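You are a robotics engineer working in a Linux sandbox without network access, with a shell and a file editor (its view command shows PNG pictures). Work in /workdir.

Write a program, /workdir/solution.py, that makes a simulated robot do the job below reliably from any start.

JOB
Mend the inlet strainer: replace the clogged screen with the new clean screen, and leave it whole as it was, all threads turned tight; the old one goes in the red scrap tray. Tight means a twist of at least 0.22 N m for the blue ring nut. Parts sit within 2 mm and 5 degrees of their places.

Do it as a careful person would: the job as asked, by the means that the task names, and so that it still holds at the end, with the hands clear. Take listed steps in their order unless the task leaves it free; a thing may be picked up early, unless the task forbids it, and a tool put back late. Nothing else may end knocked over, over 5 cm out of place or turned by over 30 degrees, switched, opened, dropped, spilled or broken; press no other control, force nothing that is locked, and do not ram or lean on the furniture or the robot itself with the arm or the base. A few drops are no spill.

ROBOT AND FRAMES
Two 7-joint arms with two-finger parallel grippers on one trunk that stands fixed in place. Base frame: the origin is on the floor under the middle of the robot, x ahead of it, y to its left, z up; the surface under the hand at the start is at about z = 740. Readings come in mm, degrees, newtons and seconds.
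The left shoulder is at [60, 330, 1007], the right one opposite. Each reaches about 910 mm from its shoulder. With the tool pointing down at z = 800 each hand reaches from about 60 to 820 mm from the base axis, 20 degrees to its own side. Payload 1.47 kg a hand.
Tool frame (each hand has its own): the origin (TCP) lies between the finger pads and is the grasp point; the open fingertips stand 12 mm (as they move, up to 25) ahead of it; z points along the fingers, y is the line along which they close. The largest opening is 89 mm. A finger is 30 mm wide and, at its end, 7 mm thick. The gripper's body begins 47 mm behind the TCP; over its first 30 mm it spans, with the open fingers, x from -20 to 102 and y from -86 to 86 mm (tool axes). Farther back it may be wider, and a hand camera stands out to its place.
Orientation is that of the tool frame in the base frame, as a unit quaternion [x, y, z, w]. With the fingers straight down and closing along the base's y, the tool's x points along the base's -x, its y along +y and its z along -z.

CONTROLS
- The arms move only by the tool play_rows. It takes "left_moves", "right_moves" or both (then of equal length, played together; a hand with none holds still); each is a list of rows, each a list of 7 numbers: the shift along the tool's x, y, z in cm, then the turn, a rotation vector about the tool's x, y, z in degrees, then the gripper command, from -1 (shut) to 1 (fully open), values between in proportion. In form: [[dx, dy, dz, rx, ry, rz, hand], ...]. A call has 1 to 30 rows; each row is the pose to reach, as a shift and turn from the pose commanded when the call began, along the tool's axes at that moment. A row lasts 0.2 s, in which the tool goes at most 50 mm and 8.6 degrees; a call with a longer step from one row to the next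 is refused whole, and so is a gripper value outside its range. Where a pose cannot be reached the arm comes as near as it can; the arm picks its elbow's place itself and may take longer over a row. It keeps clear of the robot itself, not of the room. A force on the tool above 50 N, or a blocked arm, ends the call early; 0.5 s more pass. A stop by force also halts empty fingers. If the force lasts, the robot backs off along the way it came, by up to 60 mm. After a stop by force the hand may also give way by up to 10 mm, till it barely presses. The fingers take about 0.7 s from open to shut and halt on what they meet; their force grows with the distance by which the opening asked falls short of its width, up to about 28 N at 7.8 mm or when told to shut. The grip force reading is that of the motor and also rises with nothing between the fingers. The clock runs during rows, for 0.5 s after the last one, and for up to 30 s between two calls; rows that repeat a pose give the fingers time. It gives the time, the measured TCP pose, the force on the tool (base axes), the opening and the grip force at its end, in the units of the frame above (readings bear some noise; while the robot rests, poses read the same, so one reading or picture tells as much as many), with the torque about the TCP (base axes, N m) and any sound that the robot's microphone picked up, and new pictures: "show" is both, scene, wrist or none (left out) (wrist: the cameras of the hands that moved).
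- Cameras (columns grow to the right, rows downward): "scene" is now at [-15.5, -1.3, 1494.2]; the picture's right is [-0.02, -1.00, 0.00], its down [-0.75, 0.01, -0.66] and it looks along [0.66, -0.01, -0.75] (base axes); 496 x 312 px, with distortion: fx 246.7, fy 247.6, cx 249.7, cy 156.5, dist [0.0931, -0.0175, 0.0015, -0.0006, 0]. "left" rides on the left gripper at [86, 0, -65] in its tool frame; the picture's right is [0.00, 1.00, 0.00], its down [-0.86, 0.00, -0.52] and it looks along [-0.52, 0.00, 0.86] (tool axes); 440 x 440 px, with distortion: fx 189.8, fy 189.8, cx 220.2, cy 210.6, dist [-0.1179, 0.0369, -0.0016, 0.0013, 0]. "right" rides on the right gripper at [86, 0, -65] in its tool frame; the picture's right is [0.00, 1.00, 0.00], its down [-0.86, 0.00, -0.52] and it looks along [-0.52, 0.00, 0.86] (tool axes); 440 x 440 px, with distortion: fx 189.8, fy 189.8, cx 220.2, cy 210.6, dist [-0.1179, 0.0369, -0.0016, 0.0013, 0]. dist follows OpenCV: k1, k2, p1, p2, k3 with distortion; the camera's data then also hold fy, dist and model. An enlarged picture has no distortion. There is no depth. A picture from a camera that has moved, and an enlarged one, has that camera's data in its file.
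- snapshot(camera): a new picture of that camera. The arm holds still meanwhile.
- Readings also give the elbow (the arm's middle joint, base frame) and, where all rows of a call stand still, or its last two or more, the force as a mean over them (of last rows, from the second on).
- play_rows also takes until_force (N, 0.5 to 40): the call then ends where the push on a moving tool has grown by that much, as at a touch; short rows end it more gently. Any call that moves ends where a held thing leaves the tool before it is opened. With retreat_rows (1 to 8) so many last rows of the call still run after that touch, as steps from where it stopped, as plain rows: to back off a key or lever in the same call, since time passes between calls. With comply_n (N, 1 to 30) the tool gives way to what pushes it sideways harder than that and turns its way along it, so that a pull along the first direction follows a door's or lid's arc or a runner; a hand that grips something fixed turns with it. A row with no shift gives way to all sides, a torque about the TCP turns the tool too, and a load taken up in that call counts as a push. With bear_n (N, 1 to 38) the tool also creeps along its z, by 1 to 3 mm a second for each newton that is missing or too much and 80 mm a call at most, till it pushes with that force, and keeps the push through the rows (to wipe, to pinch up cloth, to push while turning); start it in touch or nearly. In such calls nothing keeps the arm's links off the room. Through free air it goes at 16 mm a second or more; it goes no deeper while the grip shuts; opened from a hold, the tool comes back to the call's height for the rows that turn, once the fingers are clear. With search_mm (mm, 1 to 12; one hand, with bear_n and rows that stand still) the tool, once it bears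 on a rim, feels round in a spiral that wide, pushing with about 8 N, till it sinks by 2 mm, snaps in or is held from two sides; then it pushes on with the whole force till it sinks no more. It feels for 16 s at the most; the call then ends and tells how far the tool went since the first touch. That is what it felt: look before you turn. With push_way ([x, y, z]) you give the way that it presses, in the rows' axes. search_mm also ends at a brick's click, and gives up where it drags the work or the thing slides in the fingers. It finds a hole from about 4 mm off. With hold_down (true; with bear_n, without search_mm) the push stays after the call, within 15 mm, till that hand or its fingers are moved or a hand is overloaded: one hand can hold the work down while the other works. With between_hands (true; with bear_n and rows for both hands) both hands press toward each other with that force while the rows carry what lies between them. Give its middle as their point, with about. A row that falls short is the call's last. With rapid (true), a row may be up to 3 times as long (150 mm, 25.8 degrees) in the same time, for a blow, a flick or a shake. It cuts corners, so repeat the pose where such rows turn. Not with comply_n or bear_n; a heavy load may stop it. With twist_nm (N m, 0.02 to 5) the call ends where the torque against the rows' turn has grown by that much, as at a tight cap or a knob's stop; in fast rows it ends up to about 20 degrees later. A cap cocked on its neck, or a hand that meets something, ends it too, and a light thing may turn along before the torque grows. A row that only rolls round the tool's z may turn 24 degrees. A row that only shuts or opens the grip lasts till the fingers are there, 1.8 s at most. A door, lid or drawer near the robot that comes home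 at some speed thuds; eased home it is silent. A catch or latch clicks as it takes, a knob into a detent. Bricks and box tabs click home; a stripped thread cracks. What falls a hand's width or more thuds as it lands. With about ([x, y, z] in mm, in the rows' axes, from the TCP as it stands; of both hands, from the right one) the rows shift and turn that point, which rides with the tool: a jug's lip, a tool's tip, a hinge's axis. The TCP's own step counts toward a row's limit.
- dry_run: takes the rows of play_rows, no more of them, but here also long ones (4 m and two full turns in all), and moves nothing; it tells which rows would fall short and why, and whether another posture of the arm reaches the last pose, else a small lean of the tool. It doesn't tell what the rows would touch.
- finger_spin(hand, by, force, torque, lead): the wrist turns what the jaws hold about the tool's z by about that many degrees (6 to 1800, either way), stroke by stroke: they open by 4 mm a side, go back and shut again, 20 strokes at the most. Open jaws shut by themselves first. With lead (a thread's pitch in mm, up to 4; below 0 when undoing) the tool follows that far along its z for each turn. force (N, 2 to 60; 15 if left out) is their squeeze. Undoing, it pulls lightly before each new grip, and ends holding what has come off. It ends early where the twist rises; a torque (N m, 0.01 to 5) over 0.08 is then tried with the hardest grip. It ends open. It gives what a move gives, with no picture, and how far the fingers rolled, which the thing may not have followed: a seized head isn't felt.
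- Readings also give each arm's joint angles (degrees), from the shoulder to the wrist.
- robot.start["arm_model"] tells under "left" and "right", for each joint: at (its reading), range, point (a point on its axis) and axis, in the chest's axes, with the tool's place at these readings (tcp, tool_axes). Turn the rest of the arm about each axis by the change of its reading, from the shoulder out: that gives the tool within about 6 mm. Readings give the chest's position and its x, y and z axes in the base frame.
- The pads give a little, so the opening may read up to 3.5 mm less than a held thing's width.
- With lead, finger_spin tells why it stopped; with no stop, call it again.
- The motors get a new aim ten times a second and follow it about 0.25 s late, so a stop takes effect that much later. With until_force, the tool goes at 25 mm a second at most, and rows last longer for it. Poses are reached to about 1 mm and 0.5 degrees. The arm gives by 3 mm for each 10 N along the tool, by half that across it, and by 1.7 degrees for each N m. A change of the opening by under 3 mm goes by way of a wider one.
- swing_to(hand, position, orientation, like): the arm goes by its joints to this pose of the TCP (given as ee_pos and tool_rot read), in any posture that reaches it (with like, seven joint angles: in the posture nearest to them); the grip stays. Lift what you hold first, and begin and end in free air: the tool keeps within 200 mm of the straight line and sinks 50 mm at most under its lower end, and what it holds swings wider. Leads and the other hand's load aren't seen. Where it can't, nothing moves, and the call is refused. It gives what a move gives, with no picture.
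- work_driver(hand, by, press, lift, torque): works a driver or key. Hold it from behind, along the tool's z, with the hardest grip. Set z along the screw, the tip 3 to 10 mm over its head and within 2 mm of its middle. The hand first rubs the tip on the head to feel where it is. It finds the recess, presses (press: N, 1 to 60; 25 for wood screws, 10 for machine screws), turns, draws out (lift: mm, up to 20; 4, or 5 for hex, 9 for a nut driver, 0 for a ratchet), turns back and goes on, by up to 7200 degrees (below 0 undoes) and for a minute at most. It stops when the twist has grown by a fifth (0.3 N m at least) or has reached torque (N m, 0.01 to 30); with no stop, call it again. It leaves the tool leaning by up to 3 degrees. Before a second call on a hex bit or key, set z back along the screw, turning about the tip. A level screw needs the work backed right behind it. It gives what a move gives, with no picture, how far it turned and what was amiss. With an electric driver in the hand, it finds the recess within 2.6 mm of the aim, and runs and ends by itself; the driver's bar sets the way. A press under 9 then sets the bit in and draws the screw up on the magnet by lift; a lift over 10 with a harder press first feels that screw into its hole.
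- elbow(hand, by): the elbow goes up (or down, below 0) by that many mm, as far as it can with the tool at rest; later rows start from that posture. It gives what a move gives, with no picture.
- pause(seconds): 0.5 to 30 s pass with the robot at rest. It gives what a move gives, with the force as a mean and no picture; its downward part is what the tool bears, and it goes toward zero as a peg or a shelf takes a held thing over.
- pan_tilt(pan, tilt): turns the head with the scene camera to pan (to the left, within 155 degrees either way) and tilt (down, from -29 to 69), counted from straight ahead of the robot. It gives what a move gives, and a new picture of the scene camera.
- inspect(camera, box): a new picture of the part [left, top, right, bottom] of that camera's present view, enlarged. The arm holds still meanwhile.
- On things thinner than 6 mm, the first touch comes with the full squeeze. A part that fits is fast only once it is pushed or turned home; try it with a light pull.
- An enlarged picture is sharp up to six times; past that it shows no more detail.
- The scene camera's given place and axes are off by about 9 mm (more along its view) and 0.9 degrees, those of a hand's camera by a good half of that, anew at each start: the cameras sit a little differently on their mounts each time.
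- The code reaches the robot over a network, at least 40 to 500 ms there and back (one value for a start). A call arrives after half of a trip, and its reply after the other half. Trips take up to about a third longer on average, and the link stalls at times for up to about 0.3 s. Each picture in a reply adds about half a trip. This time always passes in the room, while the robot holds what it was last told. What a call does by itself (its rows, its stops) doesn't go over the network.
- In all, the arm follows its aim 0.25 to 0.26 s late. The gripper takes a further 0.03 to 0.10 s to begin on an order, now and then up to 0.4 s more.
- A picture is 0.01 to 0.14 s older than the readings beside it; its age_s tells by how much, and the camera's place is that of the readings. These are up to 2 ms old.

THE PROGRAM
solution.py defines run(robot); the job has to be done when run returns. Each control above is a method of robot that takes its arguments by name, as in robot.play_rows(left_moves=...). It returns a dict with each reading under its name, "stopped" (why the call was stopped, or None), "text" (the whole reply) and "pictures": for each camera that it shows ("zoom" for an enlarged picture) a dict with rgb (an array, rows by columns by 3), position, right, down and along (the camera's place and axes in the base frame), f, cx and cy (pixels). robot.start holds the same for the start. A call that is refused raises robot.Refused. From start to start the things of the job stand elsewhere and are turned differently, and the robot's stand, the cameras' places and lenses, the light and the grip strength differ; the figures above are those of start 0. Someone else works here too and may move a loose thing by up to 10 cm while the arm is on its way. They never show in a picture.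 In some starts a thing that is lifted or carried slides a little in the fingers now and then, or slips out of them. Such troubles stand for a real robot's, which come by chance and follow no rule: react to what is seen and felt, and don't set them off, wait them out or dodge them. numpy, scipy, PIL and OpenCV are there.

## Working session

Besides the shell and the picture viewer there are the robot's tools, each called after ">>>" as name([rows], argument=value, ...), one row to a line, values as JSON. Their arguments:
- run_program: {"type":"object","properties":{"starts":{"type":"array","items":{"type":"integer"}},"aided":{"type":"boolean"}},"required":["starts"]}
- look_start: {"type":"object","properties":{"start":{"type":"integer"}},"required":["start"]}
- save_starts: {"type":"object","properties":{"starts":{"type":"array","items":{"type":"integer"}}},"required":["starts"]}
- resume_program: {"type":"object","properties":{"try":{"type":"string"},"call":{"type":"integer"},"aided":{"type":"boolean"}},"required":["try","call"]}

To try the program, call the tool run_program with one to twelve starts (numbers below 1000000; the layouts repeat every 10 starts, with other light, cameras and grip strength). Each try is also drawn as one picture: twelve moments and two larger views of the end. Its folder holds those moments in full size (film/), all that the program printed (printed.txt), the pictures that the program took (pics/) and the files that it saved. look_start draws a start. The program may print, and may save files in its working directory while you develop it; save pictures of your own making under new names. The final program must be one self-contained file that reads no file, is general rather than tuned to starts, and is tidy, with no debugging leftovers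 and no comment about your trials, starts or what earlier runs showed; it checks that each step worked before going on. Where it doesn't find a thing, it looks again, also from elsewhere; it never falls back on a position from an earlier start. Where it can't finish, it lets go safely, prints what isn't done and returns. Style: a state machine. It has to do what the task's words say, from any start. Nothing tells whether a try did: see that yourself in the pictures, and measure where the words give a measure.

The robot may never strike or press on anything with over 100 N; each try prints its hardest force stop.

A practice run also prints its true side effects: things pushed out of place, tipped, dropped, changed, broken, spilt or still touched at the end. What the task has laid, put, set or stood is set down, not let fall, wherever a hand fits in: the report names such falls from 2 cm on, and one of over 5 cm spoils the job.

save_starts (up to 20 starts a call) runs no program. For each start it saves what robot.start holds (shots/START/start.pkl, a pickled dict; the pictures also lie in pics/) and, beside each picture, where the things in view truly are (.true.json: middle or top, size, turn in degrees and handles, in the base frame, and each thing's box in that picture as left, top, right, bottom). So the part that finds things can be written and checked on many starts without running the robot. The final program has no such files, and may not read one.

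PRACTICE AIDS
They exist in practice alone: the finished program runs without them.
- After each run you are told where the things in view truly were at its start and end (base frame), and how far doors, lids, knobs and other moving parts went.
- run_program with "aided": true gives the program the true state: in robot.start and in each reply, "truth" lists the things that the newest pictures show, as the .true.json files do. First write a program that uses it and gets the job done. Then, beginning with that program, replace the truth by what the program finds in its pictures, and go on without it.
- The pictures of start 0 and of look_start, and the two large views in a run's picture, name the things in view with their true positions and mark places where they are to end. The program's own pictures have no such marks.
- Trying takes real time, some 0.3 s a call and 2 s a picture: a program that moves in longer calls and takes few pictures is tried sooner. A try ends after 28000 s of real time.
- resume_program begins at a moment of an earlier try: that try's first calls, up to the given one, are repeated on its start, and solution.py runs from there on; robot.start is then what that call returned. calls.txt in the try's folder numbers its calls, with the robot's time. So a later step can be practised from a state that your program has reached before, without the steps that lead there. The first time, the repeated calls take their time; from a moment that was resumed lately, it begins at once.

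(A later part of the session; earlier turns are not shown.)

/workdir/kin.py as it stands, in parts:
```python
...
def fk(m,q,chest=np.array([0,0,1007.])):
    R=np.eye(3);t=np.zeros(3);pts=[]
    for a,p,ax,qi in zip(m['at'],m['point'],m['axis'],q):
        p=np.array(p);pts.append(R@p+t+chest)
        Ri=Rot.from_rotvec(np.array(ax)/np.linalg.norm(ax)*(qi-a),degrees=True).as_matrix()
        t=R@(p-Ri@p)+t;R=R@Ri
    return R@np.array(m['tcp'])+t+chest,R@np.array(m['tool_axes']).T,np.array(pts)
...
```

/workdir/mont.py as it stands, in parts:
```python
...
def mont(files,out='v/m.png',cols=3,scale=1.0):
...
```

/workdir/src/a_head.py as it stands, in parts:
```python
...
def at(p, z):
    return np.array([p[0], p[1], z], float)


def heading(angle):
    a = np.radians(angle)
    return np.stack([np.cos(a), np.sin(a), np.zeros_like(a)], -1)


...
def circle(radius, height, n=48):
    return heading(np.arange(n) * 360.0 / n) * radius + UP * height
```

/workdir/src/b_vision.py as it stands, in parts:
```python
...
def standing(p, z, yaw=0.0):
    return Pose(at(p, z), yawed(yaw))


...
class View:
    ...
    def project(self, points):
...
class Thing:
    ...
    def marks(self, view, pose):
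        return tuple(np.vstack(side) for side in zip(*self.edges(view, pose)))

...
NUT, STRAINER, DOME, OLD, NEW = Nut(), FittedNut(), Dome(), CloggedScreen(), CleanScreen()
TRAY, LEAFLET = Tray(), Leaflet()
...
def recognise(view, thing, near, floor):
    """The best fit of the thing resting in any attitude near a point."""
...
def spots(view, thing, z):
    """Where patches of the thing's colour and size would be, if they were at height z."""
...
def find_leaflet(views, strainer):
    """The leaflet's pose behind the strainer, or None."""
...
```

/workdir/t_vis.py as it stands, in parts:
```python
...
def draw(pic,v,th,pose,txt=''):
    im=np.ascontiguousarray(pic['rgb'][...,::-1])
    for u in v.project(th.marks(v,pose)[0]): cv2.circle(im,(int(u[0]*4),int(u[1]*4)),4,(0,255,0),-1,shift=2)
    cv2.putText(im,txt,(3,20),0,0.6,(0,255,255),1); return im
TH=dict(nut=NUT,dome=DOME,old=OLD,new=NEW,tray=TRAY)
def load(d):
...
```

```bash
cd /workdir && cat aided1.py && cat kin.py && cat t_vis.py && cat mont.py && ls runs | tail -50
```

```text
import numpy as np, cv2, pickle
from scipy.spatial.transform import Rotation as Rot
np.set_printoptions(suppress=True, precision=1)
LOG=open('log.txt','w')
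def log(*a): print(*a,file=LOG,flush=True)
def down_rot(yaw=0.0, pitch=0.0):
    return Rot.from_euler('z', yaw, degrees=True) * Rot.from_quat([0, 1, 0, 0]) * Rot.from_euler('y', pitch, degrees=True)
def G(w): return w / 89 * 2 - 1
def project(pic, pts):
    d = np.atleast_2d(pts) - pic['position']
    z = d @ pic['along']; x = d @ pic['right'] / z; y = d @ pic['down'] / z
    if 'dist' in pic:
        k1, k2, p1, p2, k3 = pic['dist']; r2 = x * x + y * y; g = 1 + r2 * (k1 + r2 * (k2 + r2 * k3))
        x, y = x * g + 2 * p1 * x * y + p2 * (r2 + 2 * x * x), y * g + p1 * (r2 + 2 * y * y) + 2 * p2 * x * y
    return np.c_[pic['cx'] + pic['f'] * x, pic['cy'] + pic.get('fy', pic['f']) * y]
T={};REC=[]
NM={'clean screen':'new','clear strainer dome':'dome','blue ring nut':'nut','clogged screen':'old','red scrap tray':'tray','strainer leaflet':'leaf'}
class Lost(Exception): pass
class Arm:
    def __init__(s, robot):
        s.robot=robot; s.take(robot.start); s.cp,s.cr=s.p.copy(),s.r; s.grip=1.; s.held=None; s.unsure=False
    def take(s, rep):
        s.rep=rep; s.p=np.array(rep['left_ee_pos']); s.r=Rot.from_quat(rep['left_tool_rot']); s.f=np.array(rep['left_ft_force']); s.w=rep['left_gripper_width']; s.truth(rep)
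    def truth(s,rep):
        for t in rep.get('truth') or []:
            if 'centre' in t and t['name'] in NM:
                n=NM[t['name']]; c=np.array(t['centre'])
                if n in T and n!=getattr(s,'held',None) and np.linalg.norm(c-T[n][0])>4: log('  ** MOVED',n,T[n],c,t['tilt'])
                T[n]=(c,t['tilt'],t['yaw'])
    def note(s,tag):
        rep=s.rep
        ex=[l for l in rep['text'].split('\n') if not l.startswith(('left', 'right_', 'chest', 'head', 'time_s'))]
        log(tag,rep['time_s'],s.p,'f',s.f,'w',s.w,rep['left_gripper_force'],*( [s.held,s.r.inv().apply(T[s.held][0]-s.p),T[s.held][1]] if s.held else []),rep['stopped'] or '',ex or '')
    def go(s,p=None,r=None,grip=None,speed=150,**kw):
        p=s.cp if p is None else np.array(p,float); r=s.cr if r is None else r
        if grip is not None: s.grip=grip
        d=s.cr.inv().apply(p-s.cp); rv=(s.cr.inv()*r).as_rotvec(degrees=True)
        def yw(R,q):
            y=R.apply([0,1,0]); az=np.degrees(np.arctan2(q[1]-330,q[0]-60)); return (np.degrees(np.arctan2(y[1],y[0]))-90-az)%360+az
        y0,y1=yw(s.cr,s.cp),yw(r,p)
        ref=165+s.rep['left_joint angles'][6]; y0+=360*round((ref-y0)/360)
        if r is s.cr: y1=y0
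        if abs(y1-y0)>125:
            k=110/abs(y1-y0); s.go(s.cp+(p-s.cp)*k,down_rot(y0+(y1-y0)*k)); return s.go(p,r)
        D=np.linalg.norm(d);n=int(min(30,np.ceil(max(1,D/speed*5+(3 if D>1 else 0),np.linalg.norm(rv)/5.3))))
        ks=[(1-np.cos(np.pi*k/n))/2 for k in range(1,n+1)]
        rows=[[float(x) for x in (*(d*k/10),*(rv*k),s.grip)] for k in ks]
        if s.held: kw['show']='wrist'
        s.take(s.robot.play_rows(left_moves=rows,**kw))
        if s.rep['stopped']: s.cp,s.cr=s.p.copy(),s.r; s.unsure=True
        else:
            s.cp,s.cr=p,r
            if D>5: s.cp=p+(s.p-p)*(1 if s.unsure else .3); s.unsure=False
        s.note('go')
        if not s.rep['stopped'] and np.linalg.norm(s.p-p)>8: log('SHORT',p,s.rep['left_joint angles']); s.held=None; raise Lost
        if s.held and (s.w<15 or 'left the' in (s.rep['stopped'] or '')): raise Lost
    def swing(s,p,r,like):
        s.take(s.robot.swing_to(hand='left',position=list(p),orientation=list(r.as_quat()),like=like)); s.cp,s.cr=np.array(p,float),r; s.note('swing')
    def spin(s,**kw):
        s.take(s.robot.finger_spin(hand='left',**kw)); s.cp,s.cr=s.p.copy(),s.r; s.unsure=True; s.note('spin')
    def zoom(A,target,half,tag):
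        rb=A.robot
        r=rb.snapshot(camera='left'); pic=r['pictures']['left']; A.truth(r); z=None
        if half:
            u,v=project(pic,target)[0]
            h=max(37,half*pic['f']/((np.array(target)-pic['position'])@pic['along']))
            u=np.clip(u,h,440-h); v=np.clip(v,h,440-h)
            z=rb.inspect(camera='left',box=[int(u-h),int(v-h),int(u+h),int(v+h)])['pictures']['zoom']
        REC.append(dict(tag=tag,wide=pic,zoom=z,p=A.p,q=A.r.as_quat(),w=A.w,truth=dict(T)))
def Z(p,z): return np.array([p[0],p[1],z])
def job(robot):
    global L
    L=Arm(robot)
    robot.swing_to(hand='right', position=[520, -280, 1150], orientation=list(down_rot(-30).as_quat()), like=[6, 0, 0, 95, 0, 85, -140])
    S=T['nut'][0]
    L.swing([S[0]-130,S[1]-30,980],down_rot(0),[30,0,0,110,0,70,-150]); L.zoom(0,0,'survey')
    for yaw,z in [(0,920),(0,880),(90,880),(180,880)]:
        L.go(Z(S,z),down_rot(yaw)); L.zoom(Z(S,796),45,'cal')
    r=down_rot(25)
    L.go(Z(S,880),down_rot(90)); L.go(Z(S,803),speed=60)
    L.spin(by=-1440,force=40,lead=-3); L.grip=-1; L.held='nut'
    def put(P,zc,op,r):
        L.zoom(L.p,45,L.held+' held')
        L.go(Z(P,L.cp[2]),r); dz=L.p[2]-T[L.held][0][2]
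        L.go(Z(P,zc+dz+10)); L.go(Z(P,zc+dz-6),speed=10,until_force=3)
        n=L.held;L.held=None;L.go(grip=G(op)); L.go(Z(P,870)); L.zoom(Z(P,zc),45,n+' parked')
    N=np.array([450,360.]);D=np.array([560,360.])
    L.go(Z(S,880),speed=40); L.go(r=down_rot(120)); put(N,749,85,down_rot(120))
    L.go(Z(S,880),r); L.go(Z(S,826),grip=G(65)); L.go(grip=-1); L.held='dome'; L.go(Z(S,888),speed=40); put(D,769,65,r)
    tr=T['tray'][0]; az=np.degrees(np.arctan2(tr[1]-330,tr[0]-60)); rt=down_rot(az+180,35)
    L.go(Z(S,880),rt); L.zoom(Z(S,815),45,'old seated'); L.go(Z(S,826),grip=G(55)); L.go(grip=-1); L.held='old'; L.go(Z(S,850),speed=40)
    L.go(Z((S+tr)/2,850)); L.go(Z(T['tray'][0],850)); put(T['tray'][0],769,45,rt)
    L.go(Z(S,890),grip=1); L.go(r=r)
    def pick(n,dz,op,zl,r):
        for i in range(3):
            P=T[n][0]; L.go(Z(P,870),r,grip=G(op)); L.zoom(P,45,n+' look')
            if np.linalg.norm(P-T[n][0])>4: continue
            L.go(Z(P,P[2]+dz+45),speed=80); L.zoom(P,45,n+' near')
            if np.linalg.norm(P-T[n][0])>4: L.go(Z(P,870)); continue
            L.go(Z(P,P[2]+dz),speed=80); L.zoom(P,45,n+' between')
            if np.linalg.norm(P-T[n][0])<4: break
            L.go(Z(P,870))
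        L.go(grip=-1); L.held=n; L.go(Z(P,zl),speed=100); L.go(Z(S,zl)); L.zoom(L.p,45,n+' held')
        o=L.p-T[n][0]; L.go(Z(S+o,zl)); return o
    d=T['new'][0]-S; a=np.degrees(np.arctan2(d[1],d[0])); a=a%180
    o=pick('new',16,50,848,down_rot(a) if np.hypot(*d[:2])<110 else r); L.go(Z(S+o,805+o[2]),speed=10,until_force=5); L.held=None; L.go(grip=G(60)); L.go(Z(S,880)); L.zoom(Z(S,815),45,'new seated')
    o=pick('dome',11,65,888,r); L.go(Z(S+o,809+o[2]),speed=15,until_force=5); L.held=None; L.go(grip=G(70)); L.go(Z(S,880)); L.zoom(Z(S,815),45,'dome seated')
    o=pick('nut',16,89,880,r); L.go(Z(S+o,785+o[2]),speed=15,until_force=5); L.held=None
    L.spin(by=1440,force=30,lead=3,torque=0.35); L.go(grip=1); L.go(Z(S,880)); L.zoom(Z(S,800),45,'done')
def run(robot):
    try: job(robot)
    except Lost:
        log('LOST'); L.held=None; L.take(robot.pause(seconds=3)); L.cp,L.cr=L.p.copy(),L.r; L.note('pause'); L.go(Z(L.p,950)); L.zoom(0,0,'lost'); log(T)
    finally: pickle.dump(REC,open('rec.pkl','wb'))
import numpy as np
from scipy.spatial.transform import Rotation as Rot
from scipy.optimize import least_squares
def fk(m,q,chest=np.array([0,0,1007.])):
    R=np.eye(3);t=np.zeros(3);pts=[]
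    for a,p,ax,qi in zip(m['at'],m['point'],m['axis'],q):
        p=np.array(p);pts.append(R@p+t+chest)
        Ri=Rot.from_rotvec(np.array(ax)/np.linalg.norm(ax)*(qi-a),degrees=True).as_matrix()
        t=R@(p-Ri@p)+t;R=R@Ri
    return R@np.array(m['tcp'])+t+chest,R@np.array(m['tool_axes']).T,np.array(pts)
def ik(m,p,R,like,w=0.002):
    lo,hi=np.array(m['range']).T
    def res(q):
        a,b,_=fk(m,q)
        return np.r_[a-p,Rot.from_matrix(b@R.T).as_rotvec(degrees=True)*3,(q-like)*w]
    r=least_squares(res,np.clip(like,lo+1,hi-1),bounds=(lo,hi))
    return r.x,np.linalg.norm(r.fun[:6])
exec(open('src/a_head.py').read()+open('src/b_vision.py').read())
import pickle,glob,time,sys
from mont import mont
np.set_printoptions(precision=1,suppress=True,linewidth=170)
def campose(p): return Pose(np.array(p['position'],float),Rot.from_matrix(np.c_[p['right'],p['down'],p['along']]))
def draw(pic,v,th,pose,txt=''):
    im=np.ascontiguousarray(pic['rgb'][...,::-1])
    for u in v.project(th.marks(v,pose)[0]): cv2.circle(im,(int(u[0]*4),int(u[1]*4)),4,(0,255,0),-1,shift=2)
    cv2.putText(im,txt,(3,20),0,0.6,(0,255,255),1); return im
TH=dict(nut=NUT,dome=DOME,old=OLD,new=NEW,tray=TRAY)
def load(d):
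    R=pickle.load(open(d+'/rec.pkl','rb'))
    grey=np.median(R[0]['wide']['rgb'][20:200,60:380].reshape(-1,3),0)
    cal=[r for r in R if r['tag']=='cal']
    bias=np.mean([r['zoom']['position']-r['p']-Rot.from_quat(r['q']).apply([86.3,0,-65]) for r in cal],0)
    V=[View(r['zoom'],campose(r['zoom']).shifted(-bias),grey,True) for r in cal]
    c0=cal[0]['truth']['nut'][0]
    fit,cor=calibrate(V,standing(c0+[3,-3,0],787))
    return R,fit,cor,c0,lambda p:View(p,campose(p).shifted(-bias).then(cor),grey,True)
if __name__=='__main__':
  from collections import defaultdict
  S=defaultdict(list);ims=[]
  for d in sorted(glob.glob('runs/009_*')+glob.glob('runs/010_*')):
    R,fit,cor,c0,mk=load(d); S['cal'].append(np.r_[fit.pose.p-c0,0,fit.quality])
    for r in R:
        n,*k=r['tag'].split()
        if not k: continue
        k=k[0]; th=TH[n]; v=mk(r['zoom']); c,tilt,_=r['truth'][n]
        if k in('look','near','between','parked','fallen'):
            if k!='fallen' and apart(c,r['p'])>20: continue
            f=recognise(v,th,c+[7,-5,0],744 if (n,k)==('old','parked') else 740)
            sp=spots(mk(r['wide']),th,740+th.half*1.5)
            if k not in('between','near') and not any(apart(s,c)<th.scatter for s in sp): print('no spot',d,r['tag'],[apart(s,c).round() for s in sp])
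        elif k=='held':
            T=Rot.from_quat(r['q']).as_matrix()
            f=refine(v,th,standing(c+T[:,0]*1.5,c[2]+1.5),[slide(T[:,0],4),slide(T[:,2],4),slide(T[:,1],1),swivel(T[:,1],4)])
        else: f=refine(v,th,standing(c,c[2]),ACROSS)
        e=np.r_[f.pose.p-c,angle_between(f.pose.axis,UP)-tilt,f.quality]; S[r['tag']].append(e)
        if np.abs(e[:3]).max()>2.5 or abs(e[3])>4 or f.quality<.6: print(d,r['tag'],e); ims.append(draw(r['zoom'],v,th,f.pose,r['tag']))
  for k,v in S.items():
    v=np.array(v); print(k,len(v),'mean',v.mean(0)[:4],'sd',v.std(0)[:4],'q',round(v[:,4].min(),2),round(v[:,4].mean(),2))
  if ims: mont(ims[::max(1,len(ims)//12)][:12],cols=6,scale=.7)
import sys,cv2,numpy as np
def mont(files,out='v/m.png',cols=3,scale=1.0):
    ims=[]
    for f in files:
        im=cv2.imread(f) if isinstance(f,str) else f
        im=cv2.resize(im,None,fx=scale,fy=scale,interpolation=cv2.INTER_CUBIC if scale>1 else cv2.INTER_AREA)
        if isinstance(f,str): cv2.putText(im,f.split('/')[-1][:-4],(3,12),0,0.45,(0,255,255),1)
        ims.append(im)
    h=max(i.shape[0] for i in ims); w=max(i.shape[1] for i in ims)
    rows=-(-len(ims)//cols); M=np.zeros((rows*h,cols*w,3),np.uint8)
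    for k,i in enumerate(ims): M[k//cols*h:k//cols*h+i.shape[0],k%cols*w:k%cols*w+i.shape[1]]=i
    cv2.imwrite(out,M)
if __name__=='__main__':
    mont(sys.argv[3:],cols=int(sys.argv[1]),scale=float(sys.argv[2]))
002_start0
003_start2
004_start2
005_start2
006_start0
007_start0
007_start1
007_start10
007_start3
007_start4
007_start5
007_start6
007_start7
007_start8
007_start9
008_start0
008_start1
008_start10
008_start3
008_start4
008_start5
008_start6
008_start7
008_start8
008_start9
009_start0
009_start1
009_start10
009_start11
009_start12
009_start13
009_start3
009_start5
009_start6
009_start7
009_start8
009_start9
010_start20
010_start23
010_start28
010_start31
```

View /workdir/start0/pics/000_scene.png

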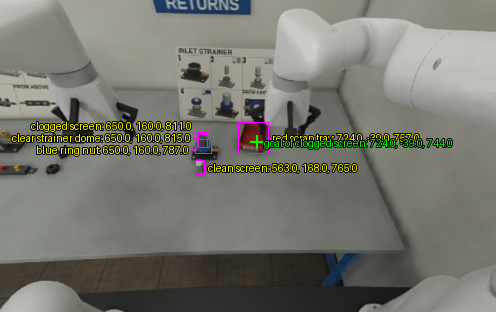

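```bash
cd /workdir && python3 t_vis.py 2>&1 | tail -32; cat shots/0/pics/*left.true.json | head -80; ls shots/0 shots/0/pics runs/009_start0 runs/009_start0/pics | head -60; cat runs/009_start0/log.txt | cut -c1-220 | head -40
```

```text
runs/009_start8 dome held [ 2.   1.4 -3.8  0.8  0.6]
runs/009_start9 dome held [ 1.   0.6 -1.2  0.3  0.5]
runs/009_start9 new between [-24.1   3.3 -11.6  90.    0.3]
runs/009_start9 new held [ 3.4 -0.4  2.9  3.   0.8]
runs/009_start9 dome held [ 4.6  2.8 -5.3  7.4  0.6]
runs/010_start20 dome held [ 3.9  2.3 -3.   8.2  0.5]
runs/010_start23 dome held [ 2.3  2.2 -3.3  0.4  0.5]
runs/010_start31 dome held [ 4.   1.8 -3.1  6.5  0.6]
cal 16 mean [ 0.1 -0.   0.   0. ] sd [0.2 0.1 0.  0. ] q 0.99 1.0
nut held 27 mean [ 0.2  0.2 -0.8  0.1] sd [0.5 0.4 0.3 0.5] q 0.93 0.99
nut parked 16 mean [0. 0. 0. 0.] sd [0.5 0.3 0.  0. ] q 0.97 0.98
dome held 27 mean [ 2.5  1.4 -2.7  3.5] sd [1.5 0.9 1.4 3. ] q 0.45 0.58
dome parked 16 mean [ 0.1 -0.   0.   0. ] sd [0.4 0.3 0.  0. ] q 0.99 1.0
old seated 12 mean [ 0.6 -0.2  0.   0. ] sd [0.3 0.2 0.  0. ] q 0.94 1.0
old held 12 mean [ 0.1 -0.  -1.5  0.7] sd [0.6 0.6 1.1 0.7] q 0.75 0.84
old parked 12 mean [  0.4  -0.1   0.  120. ] sd [ 0.4  0.4  0.  84.9] q 0.97 1.0
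new look 12 mean [0.1 0.1 0.  0. ] sd [0.4 0.3 0.  0. ] q 0.93 0.98
new near 11 mean [0.1 0.1 0.  0. ] sd [0.4 0.3 0.  0. ] q 0.79 0.9
new between 11 mean [ 8.5  9.9 -8.4 65.5] sd [24.2  9.9  5.2 40.1] q 0.25 0.51
new held 11 mean [-0.4 -1.7  3.6  3. ] sd [2.7 1.4 0.4 0.2] q 0.75 0.78
new seated 11 mean [-0.   0.1  0.   0. ] sd [0.4 0.3 0.  0. ] q 0.87 0.91
dome look 13 mean [ 0.1 -0.   0.   0. ] sd [0.4 0.3 0.  0. ] q 1.0 1.0
dome near 11 mean [ 0.  -0.1  0.   0. ] sd [0.4 0.3 0.  0. ] q 0.99 1.0
dome between 11 mean [-0.1 -0.   0.   0. ] sd [0.3 0.4 0.  0. ] q 0.74 0.8
dome seated 11 mean [0. 0. 0. 0.] sd [0.5 0.4 0.  0. ] q 0.86 0.95
nut look 11 mean [0. 0. 0. 0.] sd [0.5 0.2 0.  0. ] q 0.98 0.99
nut near 11 mean [-0.1 -0.2  0.   0. ] sd [0.6 0.1 0.  0. ] q 0.99 0.99
nut between 11 mean [-0.3 -0.3  0.   0. ] sd [0.6 0.3 0.  0. ] q 0.97 0.99
old fallen 8 mean [ 0.   0.1 -0.6 -0. ] sd [0.6 0.7 0.  0. ] q 1.0 1.0
new fallen 8 mean [ 0.2  0.3 -0.6  0. ] sd [0.6 0.7 0.  0. ] q 0.98 0.99
dome fallen 12 mean [-0.   0.2 -0.2  0. ] sd [0.5 0.7 0.2 0. ] q 0.97 1.0
nut fallen 14 mean [0.1 0.4 0.  0. ] sd [0.5 0.5 0.  0. ] q 0.9 0.96
{"time_s": 0.0, "things": [{"name": "clean screen", "centre": [563.0, 168.0, 765.0], "size": [27.0, 27.0, 50.0], "yaw": -14.0, "tilt": 0, "foot_top_z": [740.0, 790.0], "box": [141, 202, 160, 223]}, {"name": "clear strainer dome", "centre": [650.0, 160.0, 815.0], "size": [45.0, 45.0, 58.0], "yaw": -90.0, "tilt": 0, "foot_top_z": [786.0, 844.0], "box": [137, 244, 160, 271]}, {"name": "blue ring nut", "centre": [650.0, 160.0, 787.0], "size": [58.0, 58.0, 18.0], "yaw": -90.0, "tilt": 0, "foot_top_z": [778.0, 796.0], "box": [139, 237, 165, 260]}, {"name": "clogged screen", "centre": [650.0, 160.0, 811.0], "size": [27.0, 27.0, 50.0], "yaw": -90.0, "tilt":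 0, "foot_top_z": [786.0, 836.0], "box": [140, 244, 158, 267]}, {"name": "red scrap tray", "top": [724.0, -39.0, 744.0], "size": [99.0, 124.0], "yaw": -103.0}, {"name": "red scrap tray", "centre": [724.0, -39.0, 757.0], "size": [105.0, 130.0, 35.0], "yaw": -103.0, "tilt": 0, "foot_top_z": [740.0, 775.0], "box": [68, 234, 116, 281]}]}runs/009_start0:
calls.txt
film
film.png
log.txt
pics
printed.txt
rec.pkl
solution.py

runs/009_start0/pics:
000_left.json
000_left.png
000_right.json
000_right.png
000_scene.json
000_scene.png
003_left.json
003_left.png
006_left.json
006_left.png
007_zoom.json
007_zoom.png
009_left.json
009_left.png
010_zoom.json
010_zoom.png
013_left.json
013_left.png
014_zoom.json
014_zoom.png
017_left.json
017_left.png
018_zoom.json
018_zoom.png
024_left.json
024_left.png
025_left.json
025_left.png
027_left.json
027_left.png
029_left.json
029_left.png
030_zoom.json
030_zoom.png
031_left.json
031_left.png
032_left.json
032_left.png
034_left.json
034_left.png
038_left.json
038_left.png
039_zoom.json
039_zoom.png
044_left.json
044_left.png
045_left.json
045_left.png
046_zoom.json
swing 4.6 [520.3 130.1 979.5] f [ 0.1 -0.3  0.5] w 88.8 0.0  
go 7.5 [650.4 160.9 918.5] f [-0.7  0.9 -1.2] w 88.8 0.1  
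go 10.1 [649.2 159.5 880.1] f [-0.1  0.  -0.8] w 88.8 0.1  
go 15.2 [649.7 159.8 880.6] f [-0.2 -0.1 -1.2] w 88.8 0.2  
go 20.3 [649.7 159.7 880.4] f [-1.   0.  -0.1] w 88.8 0.0  
go 25.3 [650.1 160.  880.6] f [ 0.5  0.4 -0.7] w 88.8 0.1  
go 28.1 [651.2 159.7 803.4] f [ 0.4  0.2 -1. ] w 88.8 0.0  
  ** MOVED nut (array([650., 160., 787.]), 0, -90.0) [651. 160. 798.] 0
spin 86.5 [650.1 160.2 814.9] f [-0.4 -0.5 -0.1] w 58.7 28.1 it has come off its thread and is still held ['fingers rolled: -801.0', 'strokes: 6', 'stopped: it has come off its thread and is still held']
go 89.7 [648.6 160.1 880.3] f [1.2 0.3 0.2] w 58.7 27.8 nut [-0.3 -0.1 16.3] 0  
go 94.8 [649.6 160.2 880.7] f [ 0.   0.4 -0.5] w 57.8 27.0 nut [-0.5 -0.4 15.7] 0  
go 100.3 [649.4 160.1 881.1] f [ 0.1  0.4 -0.6] w 57.8 27.0 nut [-1.  -0.  16.1] 1  
go 104.8 [450.8 359.6 881.5] f [ 0.2  0.1 -0.2] w 57.8 27.0 nut [-0.2 -0.4 16.5] 0  
go 107.1 [449.6 359.4 774.9] f [-0.3 -1.   0.6] w 57.8 26.8 nut [-0.3 -0.6 15.9] 1  
go 109.7 [451.  360.5 765.6] f [0.5 0.6 0. ] w 57.8 27.5 nut [-0.4 -0.2 16.6] 1 stopped in row 9 (left hand): the force on the tool changed by as much as was asked; the commanded pose now lies on the row's line, as far a
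go 111.1 [450.8 360.4 765.5] f [ 0.  -0.2  0.1] w 85.3 0.0  
go 113.3 [449.2 359.3 870.7] f [ 0.4 -0.1 -0.2] w 85.3 0.0  
go 118.6 [649.9 159.5 878.8] f [-0.1  0.4  0.3] w 85.3 0.1  
go 120.4 [650.2 159.7 825.4] f [-0.4  0.  -0.6] w 65.2 0.1  
go 122.3 [650.1 159.6 825.4] f [0.7 0.4 0. ] w 37.7 27.5  
go 125.3 [650.6 160.3 886.8] f [ 0.6  0.5 -1.3] w 37.7 27.4 dome [-0.2 -0.5 10.8] 0  
go 129.3 [560.4 359.8 887.6] f [ 0.1  0.  -0.7] w 37.7 27.5 dome [-0.6 -0.1 10.6] 0  
go 131.6 [559.3 358.5 788.3] f [-0.5 -1.2  0.2] w 37.7 28.1 dome [-0.9  0.1 10.3] 0  
go 134.3 [561.1 360.3 779.7] f [ 0.6 -0.1  0.1] w 37.7 27.4 dome [-0.2  0.6 10.7] 0 stopped in row 9 (left hand): the force on the tool changed by as much as was asked; the commanded pose now lies on the row's line, as f
go 135.8 [560.3 360.4 779.9] f [ 0.1  0.2 -0.4] w 64.9 0.1  
go 138.0 [558.9 360.7 869.2] f [-0.6  0.  -0.1] w 64.9 0.1  
go 143.9 [639.5 185.8 879.4] f [-0.3 -0.5 -0.2] w 64.9 0.0  
go 146.5 [649.8 161.4 880.4] f [0.3 0.6 0.3] w 64.9 0.1  
go 149.2 [650.9 158.8 826.8] f [ 0.   0.5 -0.9] w 54.5 0.0  
go 150.6 [651.  159.1 826.9] f [-0.6  0.3 -0.1] w 25.9 28.2  
go 152.6 [650.  160.5 850. ] f [ 0.3 -0.1 -0.1] w 25.9 28.0 old [-10.1   0.   12.4] 0  
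go 154.9 [687.9  60.2 850.1] f [ 0.4 -0.5 -0.6] w 25.9 27.8 old [-10.2  -0.3  12.5] 0  
go 157.2 [724.  -38.6 850.2] f [-0.3  0.5  0.5] w 25.9 28.1 old [-10.3  -0.1  12.6] 0  
go 159.3 [724.1 -39.4 850.9] f [-0.1 -0.1 -0.2] w 25.9 27.6 old [-10.1   0.2  12.3] 0  
go 161.2 [723.9 -39.7 795.4] f [-0.4  0.1  0.1] w 25.9 28.6 old [-9.8 -0.2 11.9] 0  
go 164.1 [724.  -39.  784.7] f [-0.2 -0.4  1.4] w 25.9 28.2 old [-9.8  0.5 12.3] 0 stopped in row 10 (left hand): the force on the tool changed by as much as was asked; the commanded pose now lies on the row's line, as f
go 165.5 [724.  -39.  784.6] f [ 0.  -0.3 -0.6] w 44.9 0.1  
go 167.5 [724.8 -39.4 871. ] f [0.2 0.8 0.8] w 44.9 0.1  
go 171.4 [649.9 160.8 890.2] f [-0.4 -0.2  0.7] w 88.5 0.1  
go 176.6 [649.  161.1 889.8] f [ 0.   0.6 -1.2] w 88.5 0.1  
```

```bash
cd /workdir && cat > t_held.py <<'E'
from t_vis import *
ims=[]
for d in ['runs/009_start0','runs/009_start5','runs/009_start9']:
    R,fit,cor,c0,mk=load(d)
    for r in R:
        if r['tag'] in('dome held','new held','new between'):
            n=r['tag'].split()[0];v=mk(r['zoom']);c=r['truth'][n][0]
            ims.append(draw(r['zoom'],v,TH[n],standing(c,c[2]),r['tag']))
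mont(ims,cols=4,scale=.9); print(ims[0].shape)
E
python3 t_held.py
```

```text
(440, 440, 3)
```

View /workdir/v/m.png

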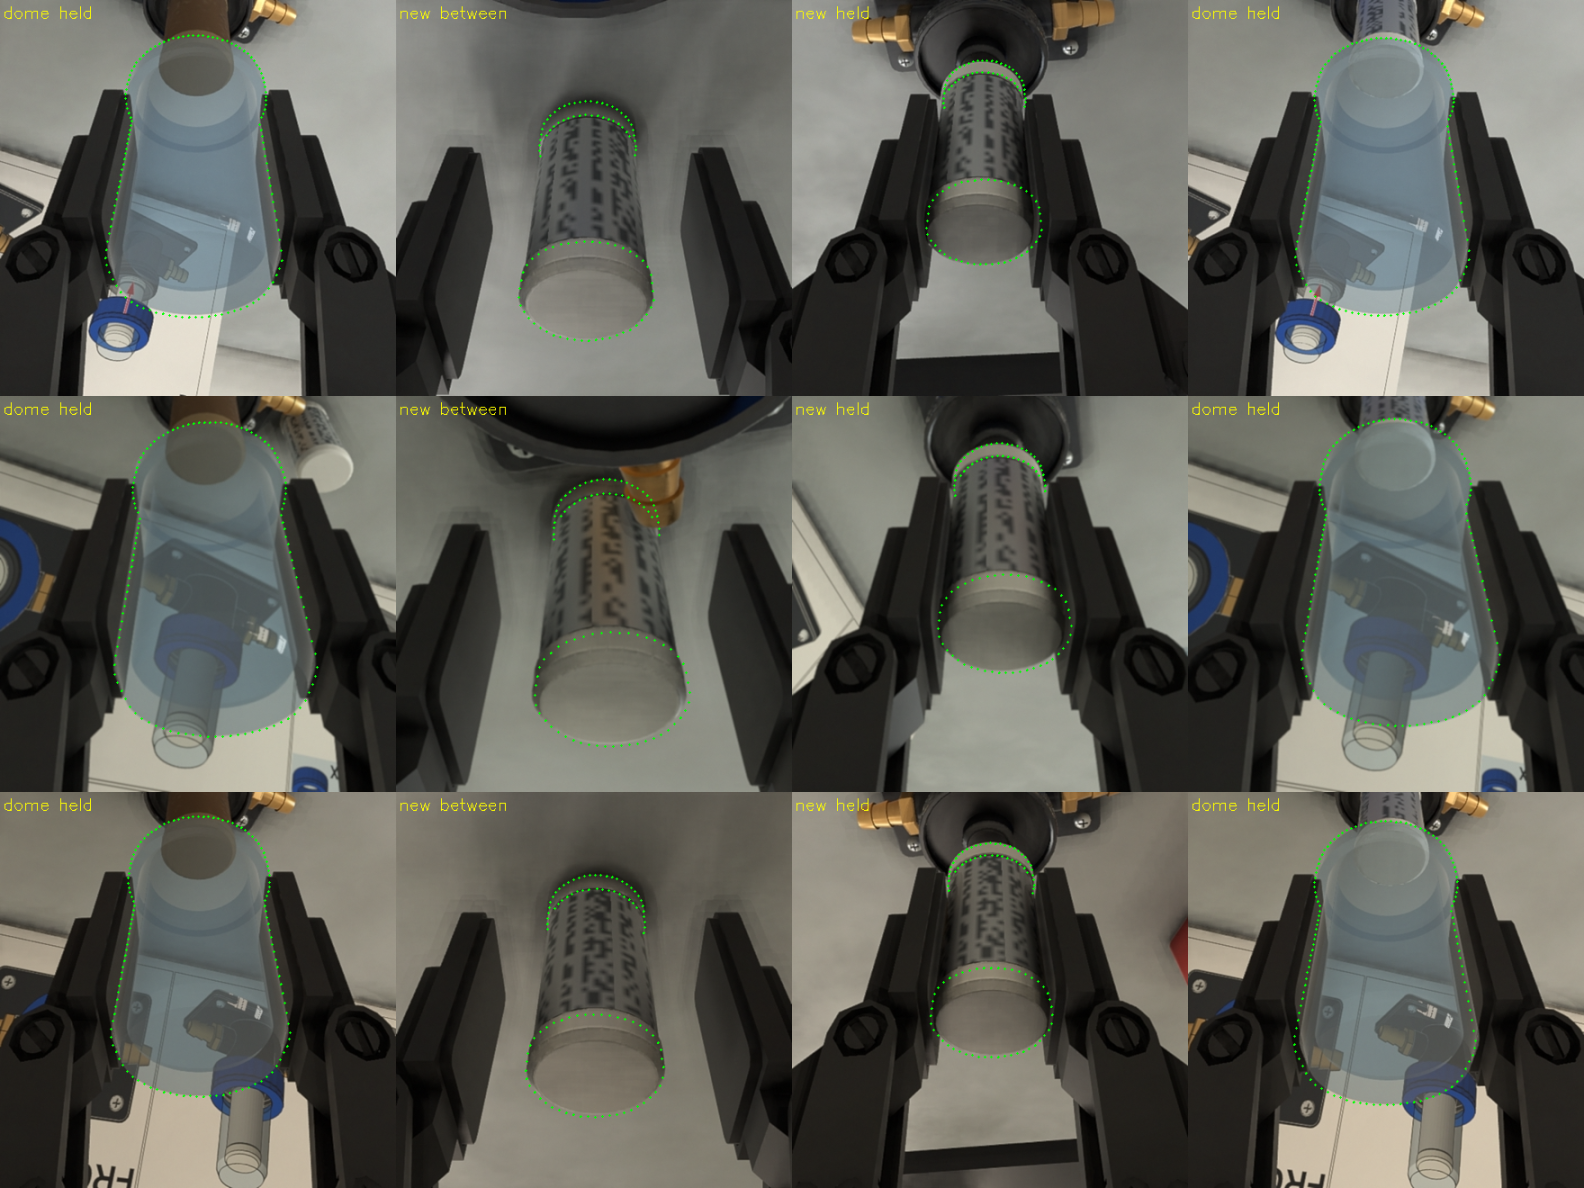

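```bash
cd /workdir && cat > t_k.py <<'E'
import pickle,numpy as np
from kin import *
np.set_printoptions(precision=1,suppress=True,linewidth=170)
s=pickle.load(open('shots/0/start.pkl','rb'))
print([k for k in s]); m=s['arm_model']['left']; print(m)
p,R,pts=fk(m,np.zeros(7)); print(p,pts)
for i in range(20):
    s=pickle.load(open(f'shots/{i}/start.pkl','rb')); p=s['pictures']['left']
    print(i,s['left_ee_pos'],s['right_ee_pos'],np.array(s['left_joint angles']),s['chest position'],Rot.from_quat(s['left_tool_rot']).inv().apply(np.array(p['position'])-s['left_ee_pos']))
print({k:v for k,v in p.items() if k!='rgb'})
E
python3 t_k.py; grep -h -i "dry_run" -A2 runs/00[2-6]*/calls.txt | head; grep -h "fall short" runs/*/*.txt | cut -c1-700 | head -4
```

```text
['stopped', 'text', 'time_s', 'left_ee_pos', 'left_tool_rot', 'left_ft_force', 'left_ft_torque', 'left_gripper_width', 'left_gripper_force', 'left_joint angles', 'left_elbow', 'right_ee_pos', 'right_tool_rot', 'right_ft_force', 'right_ft_torque', 'right_gripper_width', 'right_gripper_force', 'right_joint angles', 'right_elbow', 'chest position', 'chest axes', 'head pan, tilt', 'pictures', 'arm_model']
{'at': [92.5, -61.53, -52.41, 118.07, -45.98, 104.4, -133.7], 'range': [[-175.0, 175.0], [-116.0, 118.0], [-175.0, 175.0], [-3.0, 181.0], [-175.0, 175.0], [-95.0, 178.0], [-175.0, 175.0]], 'point': [[60.0, 330.0, 0.0], [60.0, 330.0, 0.0], [71.2, 587.3, 139.7], [112.1, 570.2, 167.8], [372.4, 378.7, 305.2], [372.4, 378.7, 305.2], [424.9, 323.7, 208.2]], 'axis': [[0.0, 0.0, -1.0], [0.9991, -0.0436, 0.0], [-0.0383, -0.8782, -0.4767], [0.6259, 0.3508, -0.6965], [-0.6693, 0.7001, -0.2489], [0.7228, 0.691, 0.0], [0.0, 0.0001, 1.0]], 'slides': [False, False, False, False, False, False, False], 'tcp': [424.9, 323.7, 58.4], 'tool_axes':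 [[-1.0, -0.0002, 0.0], [-0.0002, 1.0, -0.0001], [0.0, -0.0001, -1.0]]}
[ -41.   329.9 1889.2] [[  60.   330.  1007. ]
 [  60.   330.  1007. ]
 [  60.   330.  1300. ]
 [ 112.5  330.  1299.9]
 [  35.   330.  1642.4]
 [  35.   330.  1642.4]
 [ -41.1  330.  1739.4]]
0 [425.0, 323.5, 1065.4] [452.2, -98.7, 1042.0] [  92.5  -61.5  -52.4  118.1  -46.   104.4 -133.7] [0.1, 0.2, 1006.9] [ 87.    0.5 -65.4]
1 [413.4, 208.1, 1089.9] [365.3, -140.9, 1107.9] [  37.3  -21.   -14.7  116.9   -5.2   83.5 -155.9] [0.0, -0.1, 1007.0] [ 85.6  -0.2 -65.2]
2 [397.4, 237.1, 1056.5] [457.3, -70.5, 1020.1] [  76.3  -39.5  -44.   125.   -26.3   86.1 -138.5] [0.1, 0.0, 1006.9] [ 86.8   0.4 -65. ]
3 [412.0, 210.5, 1054.2] [437.6, -150.9, 1033.6] [  82.1  -35.5  -47.8  122.   -25.6   84.2 -137. ] [-0.1, -0.1, 1007.0] [ 86.   -0.6 -65.5]
4 [383.4, 259.0, 1115.6] [451.6, -101.4, 1050.8] [  84.1  -46.9  -42.7  116.3  -30.3  100.2 -134. ] [0.1, -0.0, 1006.9] [ 85.7   0.8 -65.4]
5 [351.6, 172.5, 1122.8] [380.0, -94.4, 1126.6] [  58.4  -29.8  -21.1  116.8  -10.3   91.3 -140.3] [0.0, -0.0, 1007.1] [ 85.4  -0.6 -65.2]
6 [433.6, 162.6, 1038.4] [437.4, -151.2, 1047.7] [  89.2  -26.   -54.   118.5  -21.2   78.3 -137.3] [0.0, 0.0, 1007.1] [ 85.9   0.6 -65.7]
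7 [354.8, 165.7, 1114.6] [362.8, -148.0, 1109.7] [  60.9  -29.3  -22.7  117.5  -10.9   89.8 -139.2] [0.0, -0.1, 1006.9] [ 85.3  -0.1 -65.4]
8 [463.9, 264.7, 1026.5] [379.7, -95.4, 1074.9] [  82.2  -31.6  -59.2  119.8  -27.3   79.  -147.2] [-0.0, 0.0, 1007.1] [ 85.9   1.1 -65.2]
9 [398.1, 235.9, 1069.8] [381.1, -89.2, 1097.8] [  42.   -27.   -20.7  123.9   -9.3   81.7 -155.2] [0.1, -0.0, 1007.0] [ 85.5  -0.1 -65. ]
10 [359.8, 290.8, 1096.6] [453.4, -93.4, 1048.8] [  60.   -44.   -33.   124.8  -22.3   93.9 -146.7] [0.0, 0.0, 1007.0] [ 85.3   0.2 -65.3]
11 [424.8, 182.6, 1019.2] [429.2, -173.6, 1054.4] [  36.3  -16.8  -12.7  125.1   -3.8   71.3 -154.6] [0.0, 0.1, 1007.1] [ 87.2  -0.1 -65.3]
12 [363.5, 286.8, 1091.7] [389.6, -39.9, 1065.4] [  64.1  -45.   -35.3  124.9  -24.1   94.  -144.2] [0.0, -0.0, 1007.1] [ 85.4   0.  -65.4]
13 [395.0, 241.4, 1066.3] [384.0, -76.4, 1104.3] [  77.7  -41.2  -44.   123.8  -27.3   88.6 -137.5] [0.0, -0.1, 1007.1] [ 87.4  -0.4 -65.4]
14 [405.6, 223.3, 1053.6] [446.2, -122.9, 1028.9] [  82.8  -39.6  -47.8  123.5  -28.3   86.1 -135.4] [-0.2, -0.0, 1007.0] [ 86.9  -1.3 -65.3]
15 [404.1, 225.5, 1086.8] [376.5, -107.0, 1127.2] [  97.8  -50.   -50.2  116.7  -36.6   98.6 -126.2] [0.3, 0.1, 1007.0] [ 85.7  -0.7 -65.5]
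16 [422.2, 189.7, 1077.8] [425.6, -181.7, 1022.0] [  38.4  -18.2  -14.4  116.6   -4.5   81.1 -154.6] [-0.2, -0.2, 1006.9] [ 85.6   0.2 -65.2]
17 [493.8, 306.0, 1034.0] [364.1, -144.3, 1121.5] [  74.4  -21.   -61.6  114.6  -19.    76.5 -160.9] [0.1, 0.0, 1007.2] [ 86.   -0.6 -65.3]
18 [395.8, 239.9, 1120.7] [381.6, -88.5, 1066.5] [  83.6  -40.8  -43.7  113.4  -27.1   97.6 -136.2] [-0.2, 0.0, 1007.1] [ 87.4   0.5 -65.4]
19 [431.6, 297.3, 1040.5] [390.2, -36.1, 1068.7] [  48.6  -26.4  -35.6  124.9  -15.3   77.5 -160.7] [-0.1, -0.1, 1006.9] [ 85.7   0.1 -65.1]
{'position': array([ 345.9,  297.4, 1105.6]), 'right': array([0., 1., 0.]), 'down': array([ 0.9, -0. ,  0.5]), 'along': array([ 0.5,  0. , -0.9]), 'f': 189.8, 'cx': 220.2, 'cy': 210.6, 'fy': 189.8, 'dist': array([-0.1,  0. , -0. ,  0. ,  0. ]), 'model': 'radial', 'age_s': 0.037}
3 5.2 s dry_run
4 5.4 s dry_run
5 5.7 s dry_run
6 7.5 s play_rows
7 9.2 s play_rows
{'stopped': None, 'text': 'left hand would fall short: row 1 (row 1: the arm is stretched; short by 540.0 mm and 0.0 degrees; no clear posture reaches the last pose from here)', 'left hand would fall short': 'row 1 (row 1: the arm is stretched; short by 540.0 mm and 0.0 degrees; no clear posture reaches the last pose from here)', 'truth': [{'name': 'clean screen', 'centre': [563.0, 168.0, 765.0], 'size': [27.0, 27.0, 50.0], 'yaw': -14.0, 'tilt': 0, 'foot_top_z': [740.0, 790.0]}, {'name': 'clear strainer dome', 'centre': [650.0, 160.0, 815.0], 'size': [45.0, 45.0, 58.0], 'yaw': -90.0, 'tilt': 0, 'foot_top_z': [786.0, 844.0]}, {'name': 'blue ring nut', 'centre': [650.0, 160.0, 787.0], 'size': 
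```

```bash
cd /workdir && cat > t_sv.py <<'E'
from t_vis import *
LF={0:(938,74,-93),1:(798,235,-100),2:(887,111,-97),3:(928,-22,-92),4:(941,84,-98),5:(860,179,-89),6:(1001,185,-93),7:(896,134,-89),8:(929,115,-87),9:(849,294,-84)}
ims=[]
for d in sorted(glob.glob('runs/009_*')+glob.glob('runs/010_*')):
    R,fit,cor,c0,mk=load(d); r=R[0]; v=mk(r['wide']); L=LF[int(d.split('start')[1])%10]
    t=time.time(); lf=find_leaflet([v],c0); t=time.time()-t
    foot=at(L,740)-96*heading(L[2]+90.)
    tr=spots(v,TRAY,760); f=recognise(v,TRAY,tr[0],740) if tr else None
    print(d[-7:],[tuple((s-c0)[:2].round()) for s in spots(v,STRAINER,790)].__repr__().replace('np.float64',''),'| leaf',None if lf is None else (lf.p-foot,round(lf.r.as_euler('zyx',degrees=True)[0]-L[2]-90)),round(t,1),'| tray',len(tr),f and (f.pose.p-r['truth']['tray'][0],round(f.quality,2),round((f.pose.r.as_euler('zyx',degrees=True)[0]-r['truth']['tray'][2]+90)%180-90)),'new',len(spots(v,NEW,780)))
    im=draw(r['wide'],v,LEAFLET,lf or standing(foot,740))
    if f:
        for u in v.project(TRAY.marks(v,f.pose)[0]): cv2.circle(im,(int(u[0]),int(u[1])),1,(255,255,0),-1)
    for s in spots(v,NEW,780): u=v.project(s); cv2.circle(im,(int(u[0]),int(u[1])),6,(0,0,255),1)
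    ims.append(im)
mont(ims[:12],cols=4,scale=.9)
E
python3 t_sv.py
```

```text
_start0 [((-17.0), (-2.0)), ((247.0), (-216.0)), ((249.0), (-88.0)), ((285.0), (58.0))] | leaf (array([ 7.9, -3. ,  0. ]), 0) 0.1 | tray 1 (array([-1.4, -2.6,  0.5]), np.float64(0.65), 0) new 6
_start1 [((-18.0), (-3.0)), ((126.0), (6.0)), ((150.0), (132.0))] | leaf (array([12.5,  2.3,  0. ]), 1) 0.1 | tray 1 (array([-1.3, -5.5,  0.5]), np.float64(0.49), 0) new 3
start10 [((-18.0), (-2.0)), ((246.0), (-220.0)), ((248.0), (-87.0)), ((285.0), (57.0))] | leaf (array([ 7.9, 69. ,  0. ]), -3) 0.1 | tray 1 (array([-1.2, -2.6,  0.5]), np.float64(0.67), 0) new 3
start11 [((-17.0), (-3.0)), ((125.0), (6.0))] | leaf (array([0.5, 2.3, 0. ]), 1) 0.1 | tray 1 (array([ 1.2, -4.3,  0.5]), np.float64(0.51), 0) new 7
start12 [((-17.0), (-2.0)), ((226.0), (-182.0)), ((248.0), (-43.0))] | leaf (array([  8.3, -10.7,   0. ]), 4) 0.1 | tray 1 (array([-1.1, -0.2,  0.5]), np.float64(0.87), 0) new 10
start13 [((-15.0), (-2.0)), ((244.0), (-139.0)), ((278.0), (6.0))] | leaf (array([ 17.9, 116.6,   0. ]), 2) 0.1 | tray 1 (array([ 1. , -2.6,  0.5]), np.float64(0.91), 0) new 7
_start3 [((-18.0), (-4.0)), ((231.0), (-141.0)), ((266.0), (0.0))] | leaf (array([ 5.9, 80.6,  0. ]), 2) 0.1 | tray 1 (array([-5.7, -2.4,  0.5]), np.float64(0.86), 0) new 6
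_start5 [((-19.0), (-1.0)), ((163.0), (-67.0)), ((165.0), (74.0))] | leaf (array([2. , 4.7, 0. ]), 2) 0.1 | tray 1 (array([1.4, 0.6, 0.5]), np.float64(0.97), 0) new 5
_start6 [((-16.0), (-2.0)), ((232.0), (-60.0)), ((262.0), (80.0))] | leaf (array([  18.9, -128. ,    0. ]), 6) 0.1 | tray 1 (array([-1.5, -3. ,  0.5]), np.float64(0.71), -1) new 5
_start7 [((-15.0), (-3.0)), ((235.0), (-116.0)), ((257.0), (22.0))] | leaf (array([ 12. , -10.3,   0. ]), -1) 0.1 | tray 1 (array([-0.9, -2.4,  0.5]), np.float64(0.71), -1) new 6
_start8 [((-17.0), (-2.0)), ((236.0), (-189.0)), ((239.0), (-50.0)), ((263.0), (98.0))] | leaf (array([4.9, 2. , 0. ]), -3) 0.1 | tray 1 (array([-1.8, -2.5,  0.5]), np.float64(0.63), 0) new 7
_start9 [((-17.0), (-3.0)), ((218.0), (-6.0)), ((207.0), (135.0))] | leaf (array([10.5, -4. ,  0. ]), 3) 0.1 | tray 1 (array([ 1.5, -1.3,  0.5]), np.float64(0.95), 0) new 7
start20 [((-17.0), (-3.0)), ((247.0), (-220.0)), ((248.0), (-90.0)), ((281.0), (54.0))] | leaf (array([ 7.9, -3. ,  0. ]), 0) 0.1 | tray 1 (array([-1.5, -5.3,  0.5]), np.float64(0.67), 0) new 6
start23 [((-17.0), (-3.0)), ((236.0), (-140.0)), ((269.0), (2.0))] | leaf (array([ 17.9, 128.6,   0. ]), -4) 0.1 | tray 1 (array([-3.9, -1.6,  0.5]), np.float64(0.85), 0) new 4
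start28 [((-18.0), (-2.0)), ((238.0), (-189.0)), ((234.0), (-50.0)), ((257.0), (95.0))] | leaf (array([  4.9, -34. ,   0. ]), 0) 0.1 | tray 1 (array([-1.8, -3.3,  0.5]), np.float64(0.66), 0) new 8
start31 [((-18.0), (-2.0)), ((125.0), (7.0))] | leaf (array([0.5, 2.3, 0. ]), 1) 0.1 | tray 1 (array([ 0.9, -3.4,  0.5]), np.float64(0.51), 0) new 5
```

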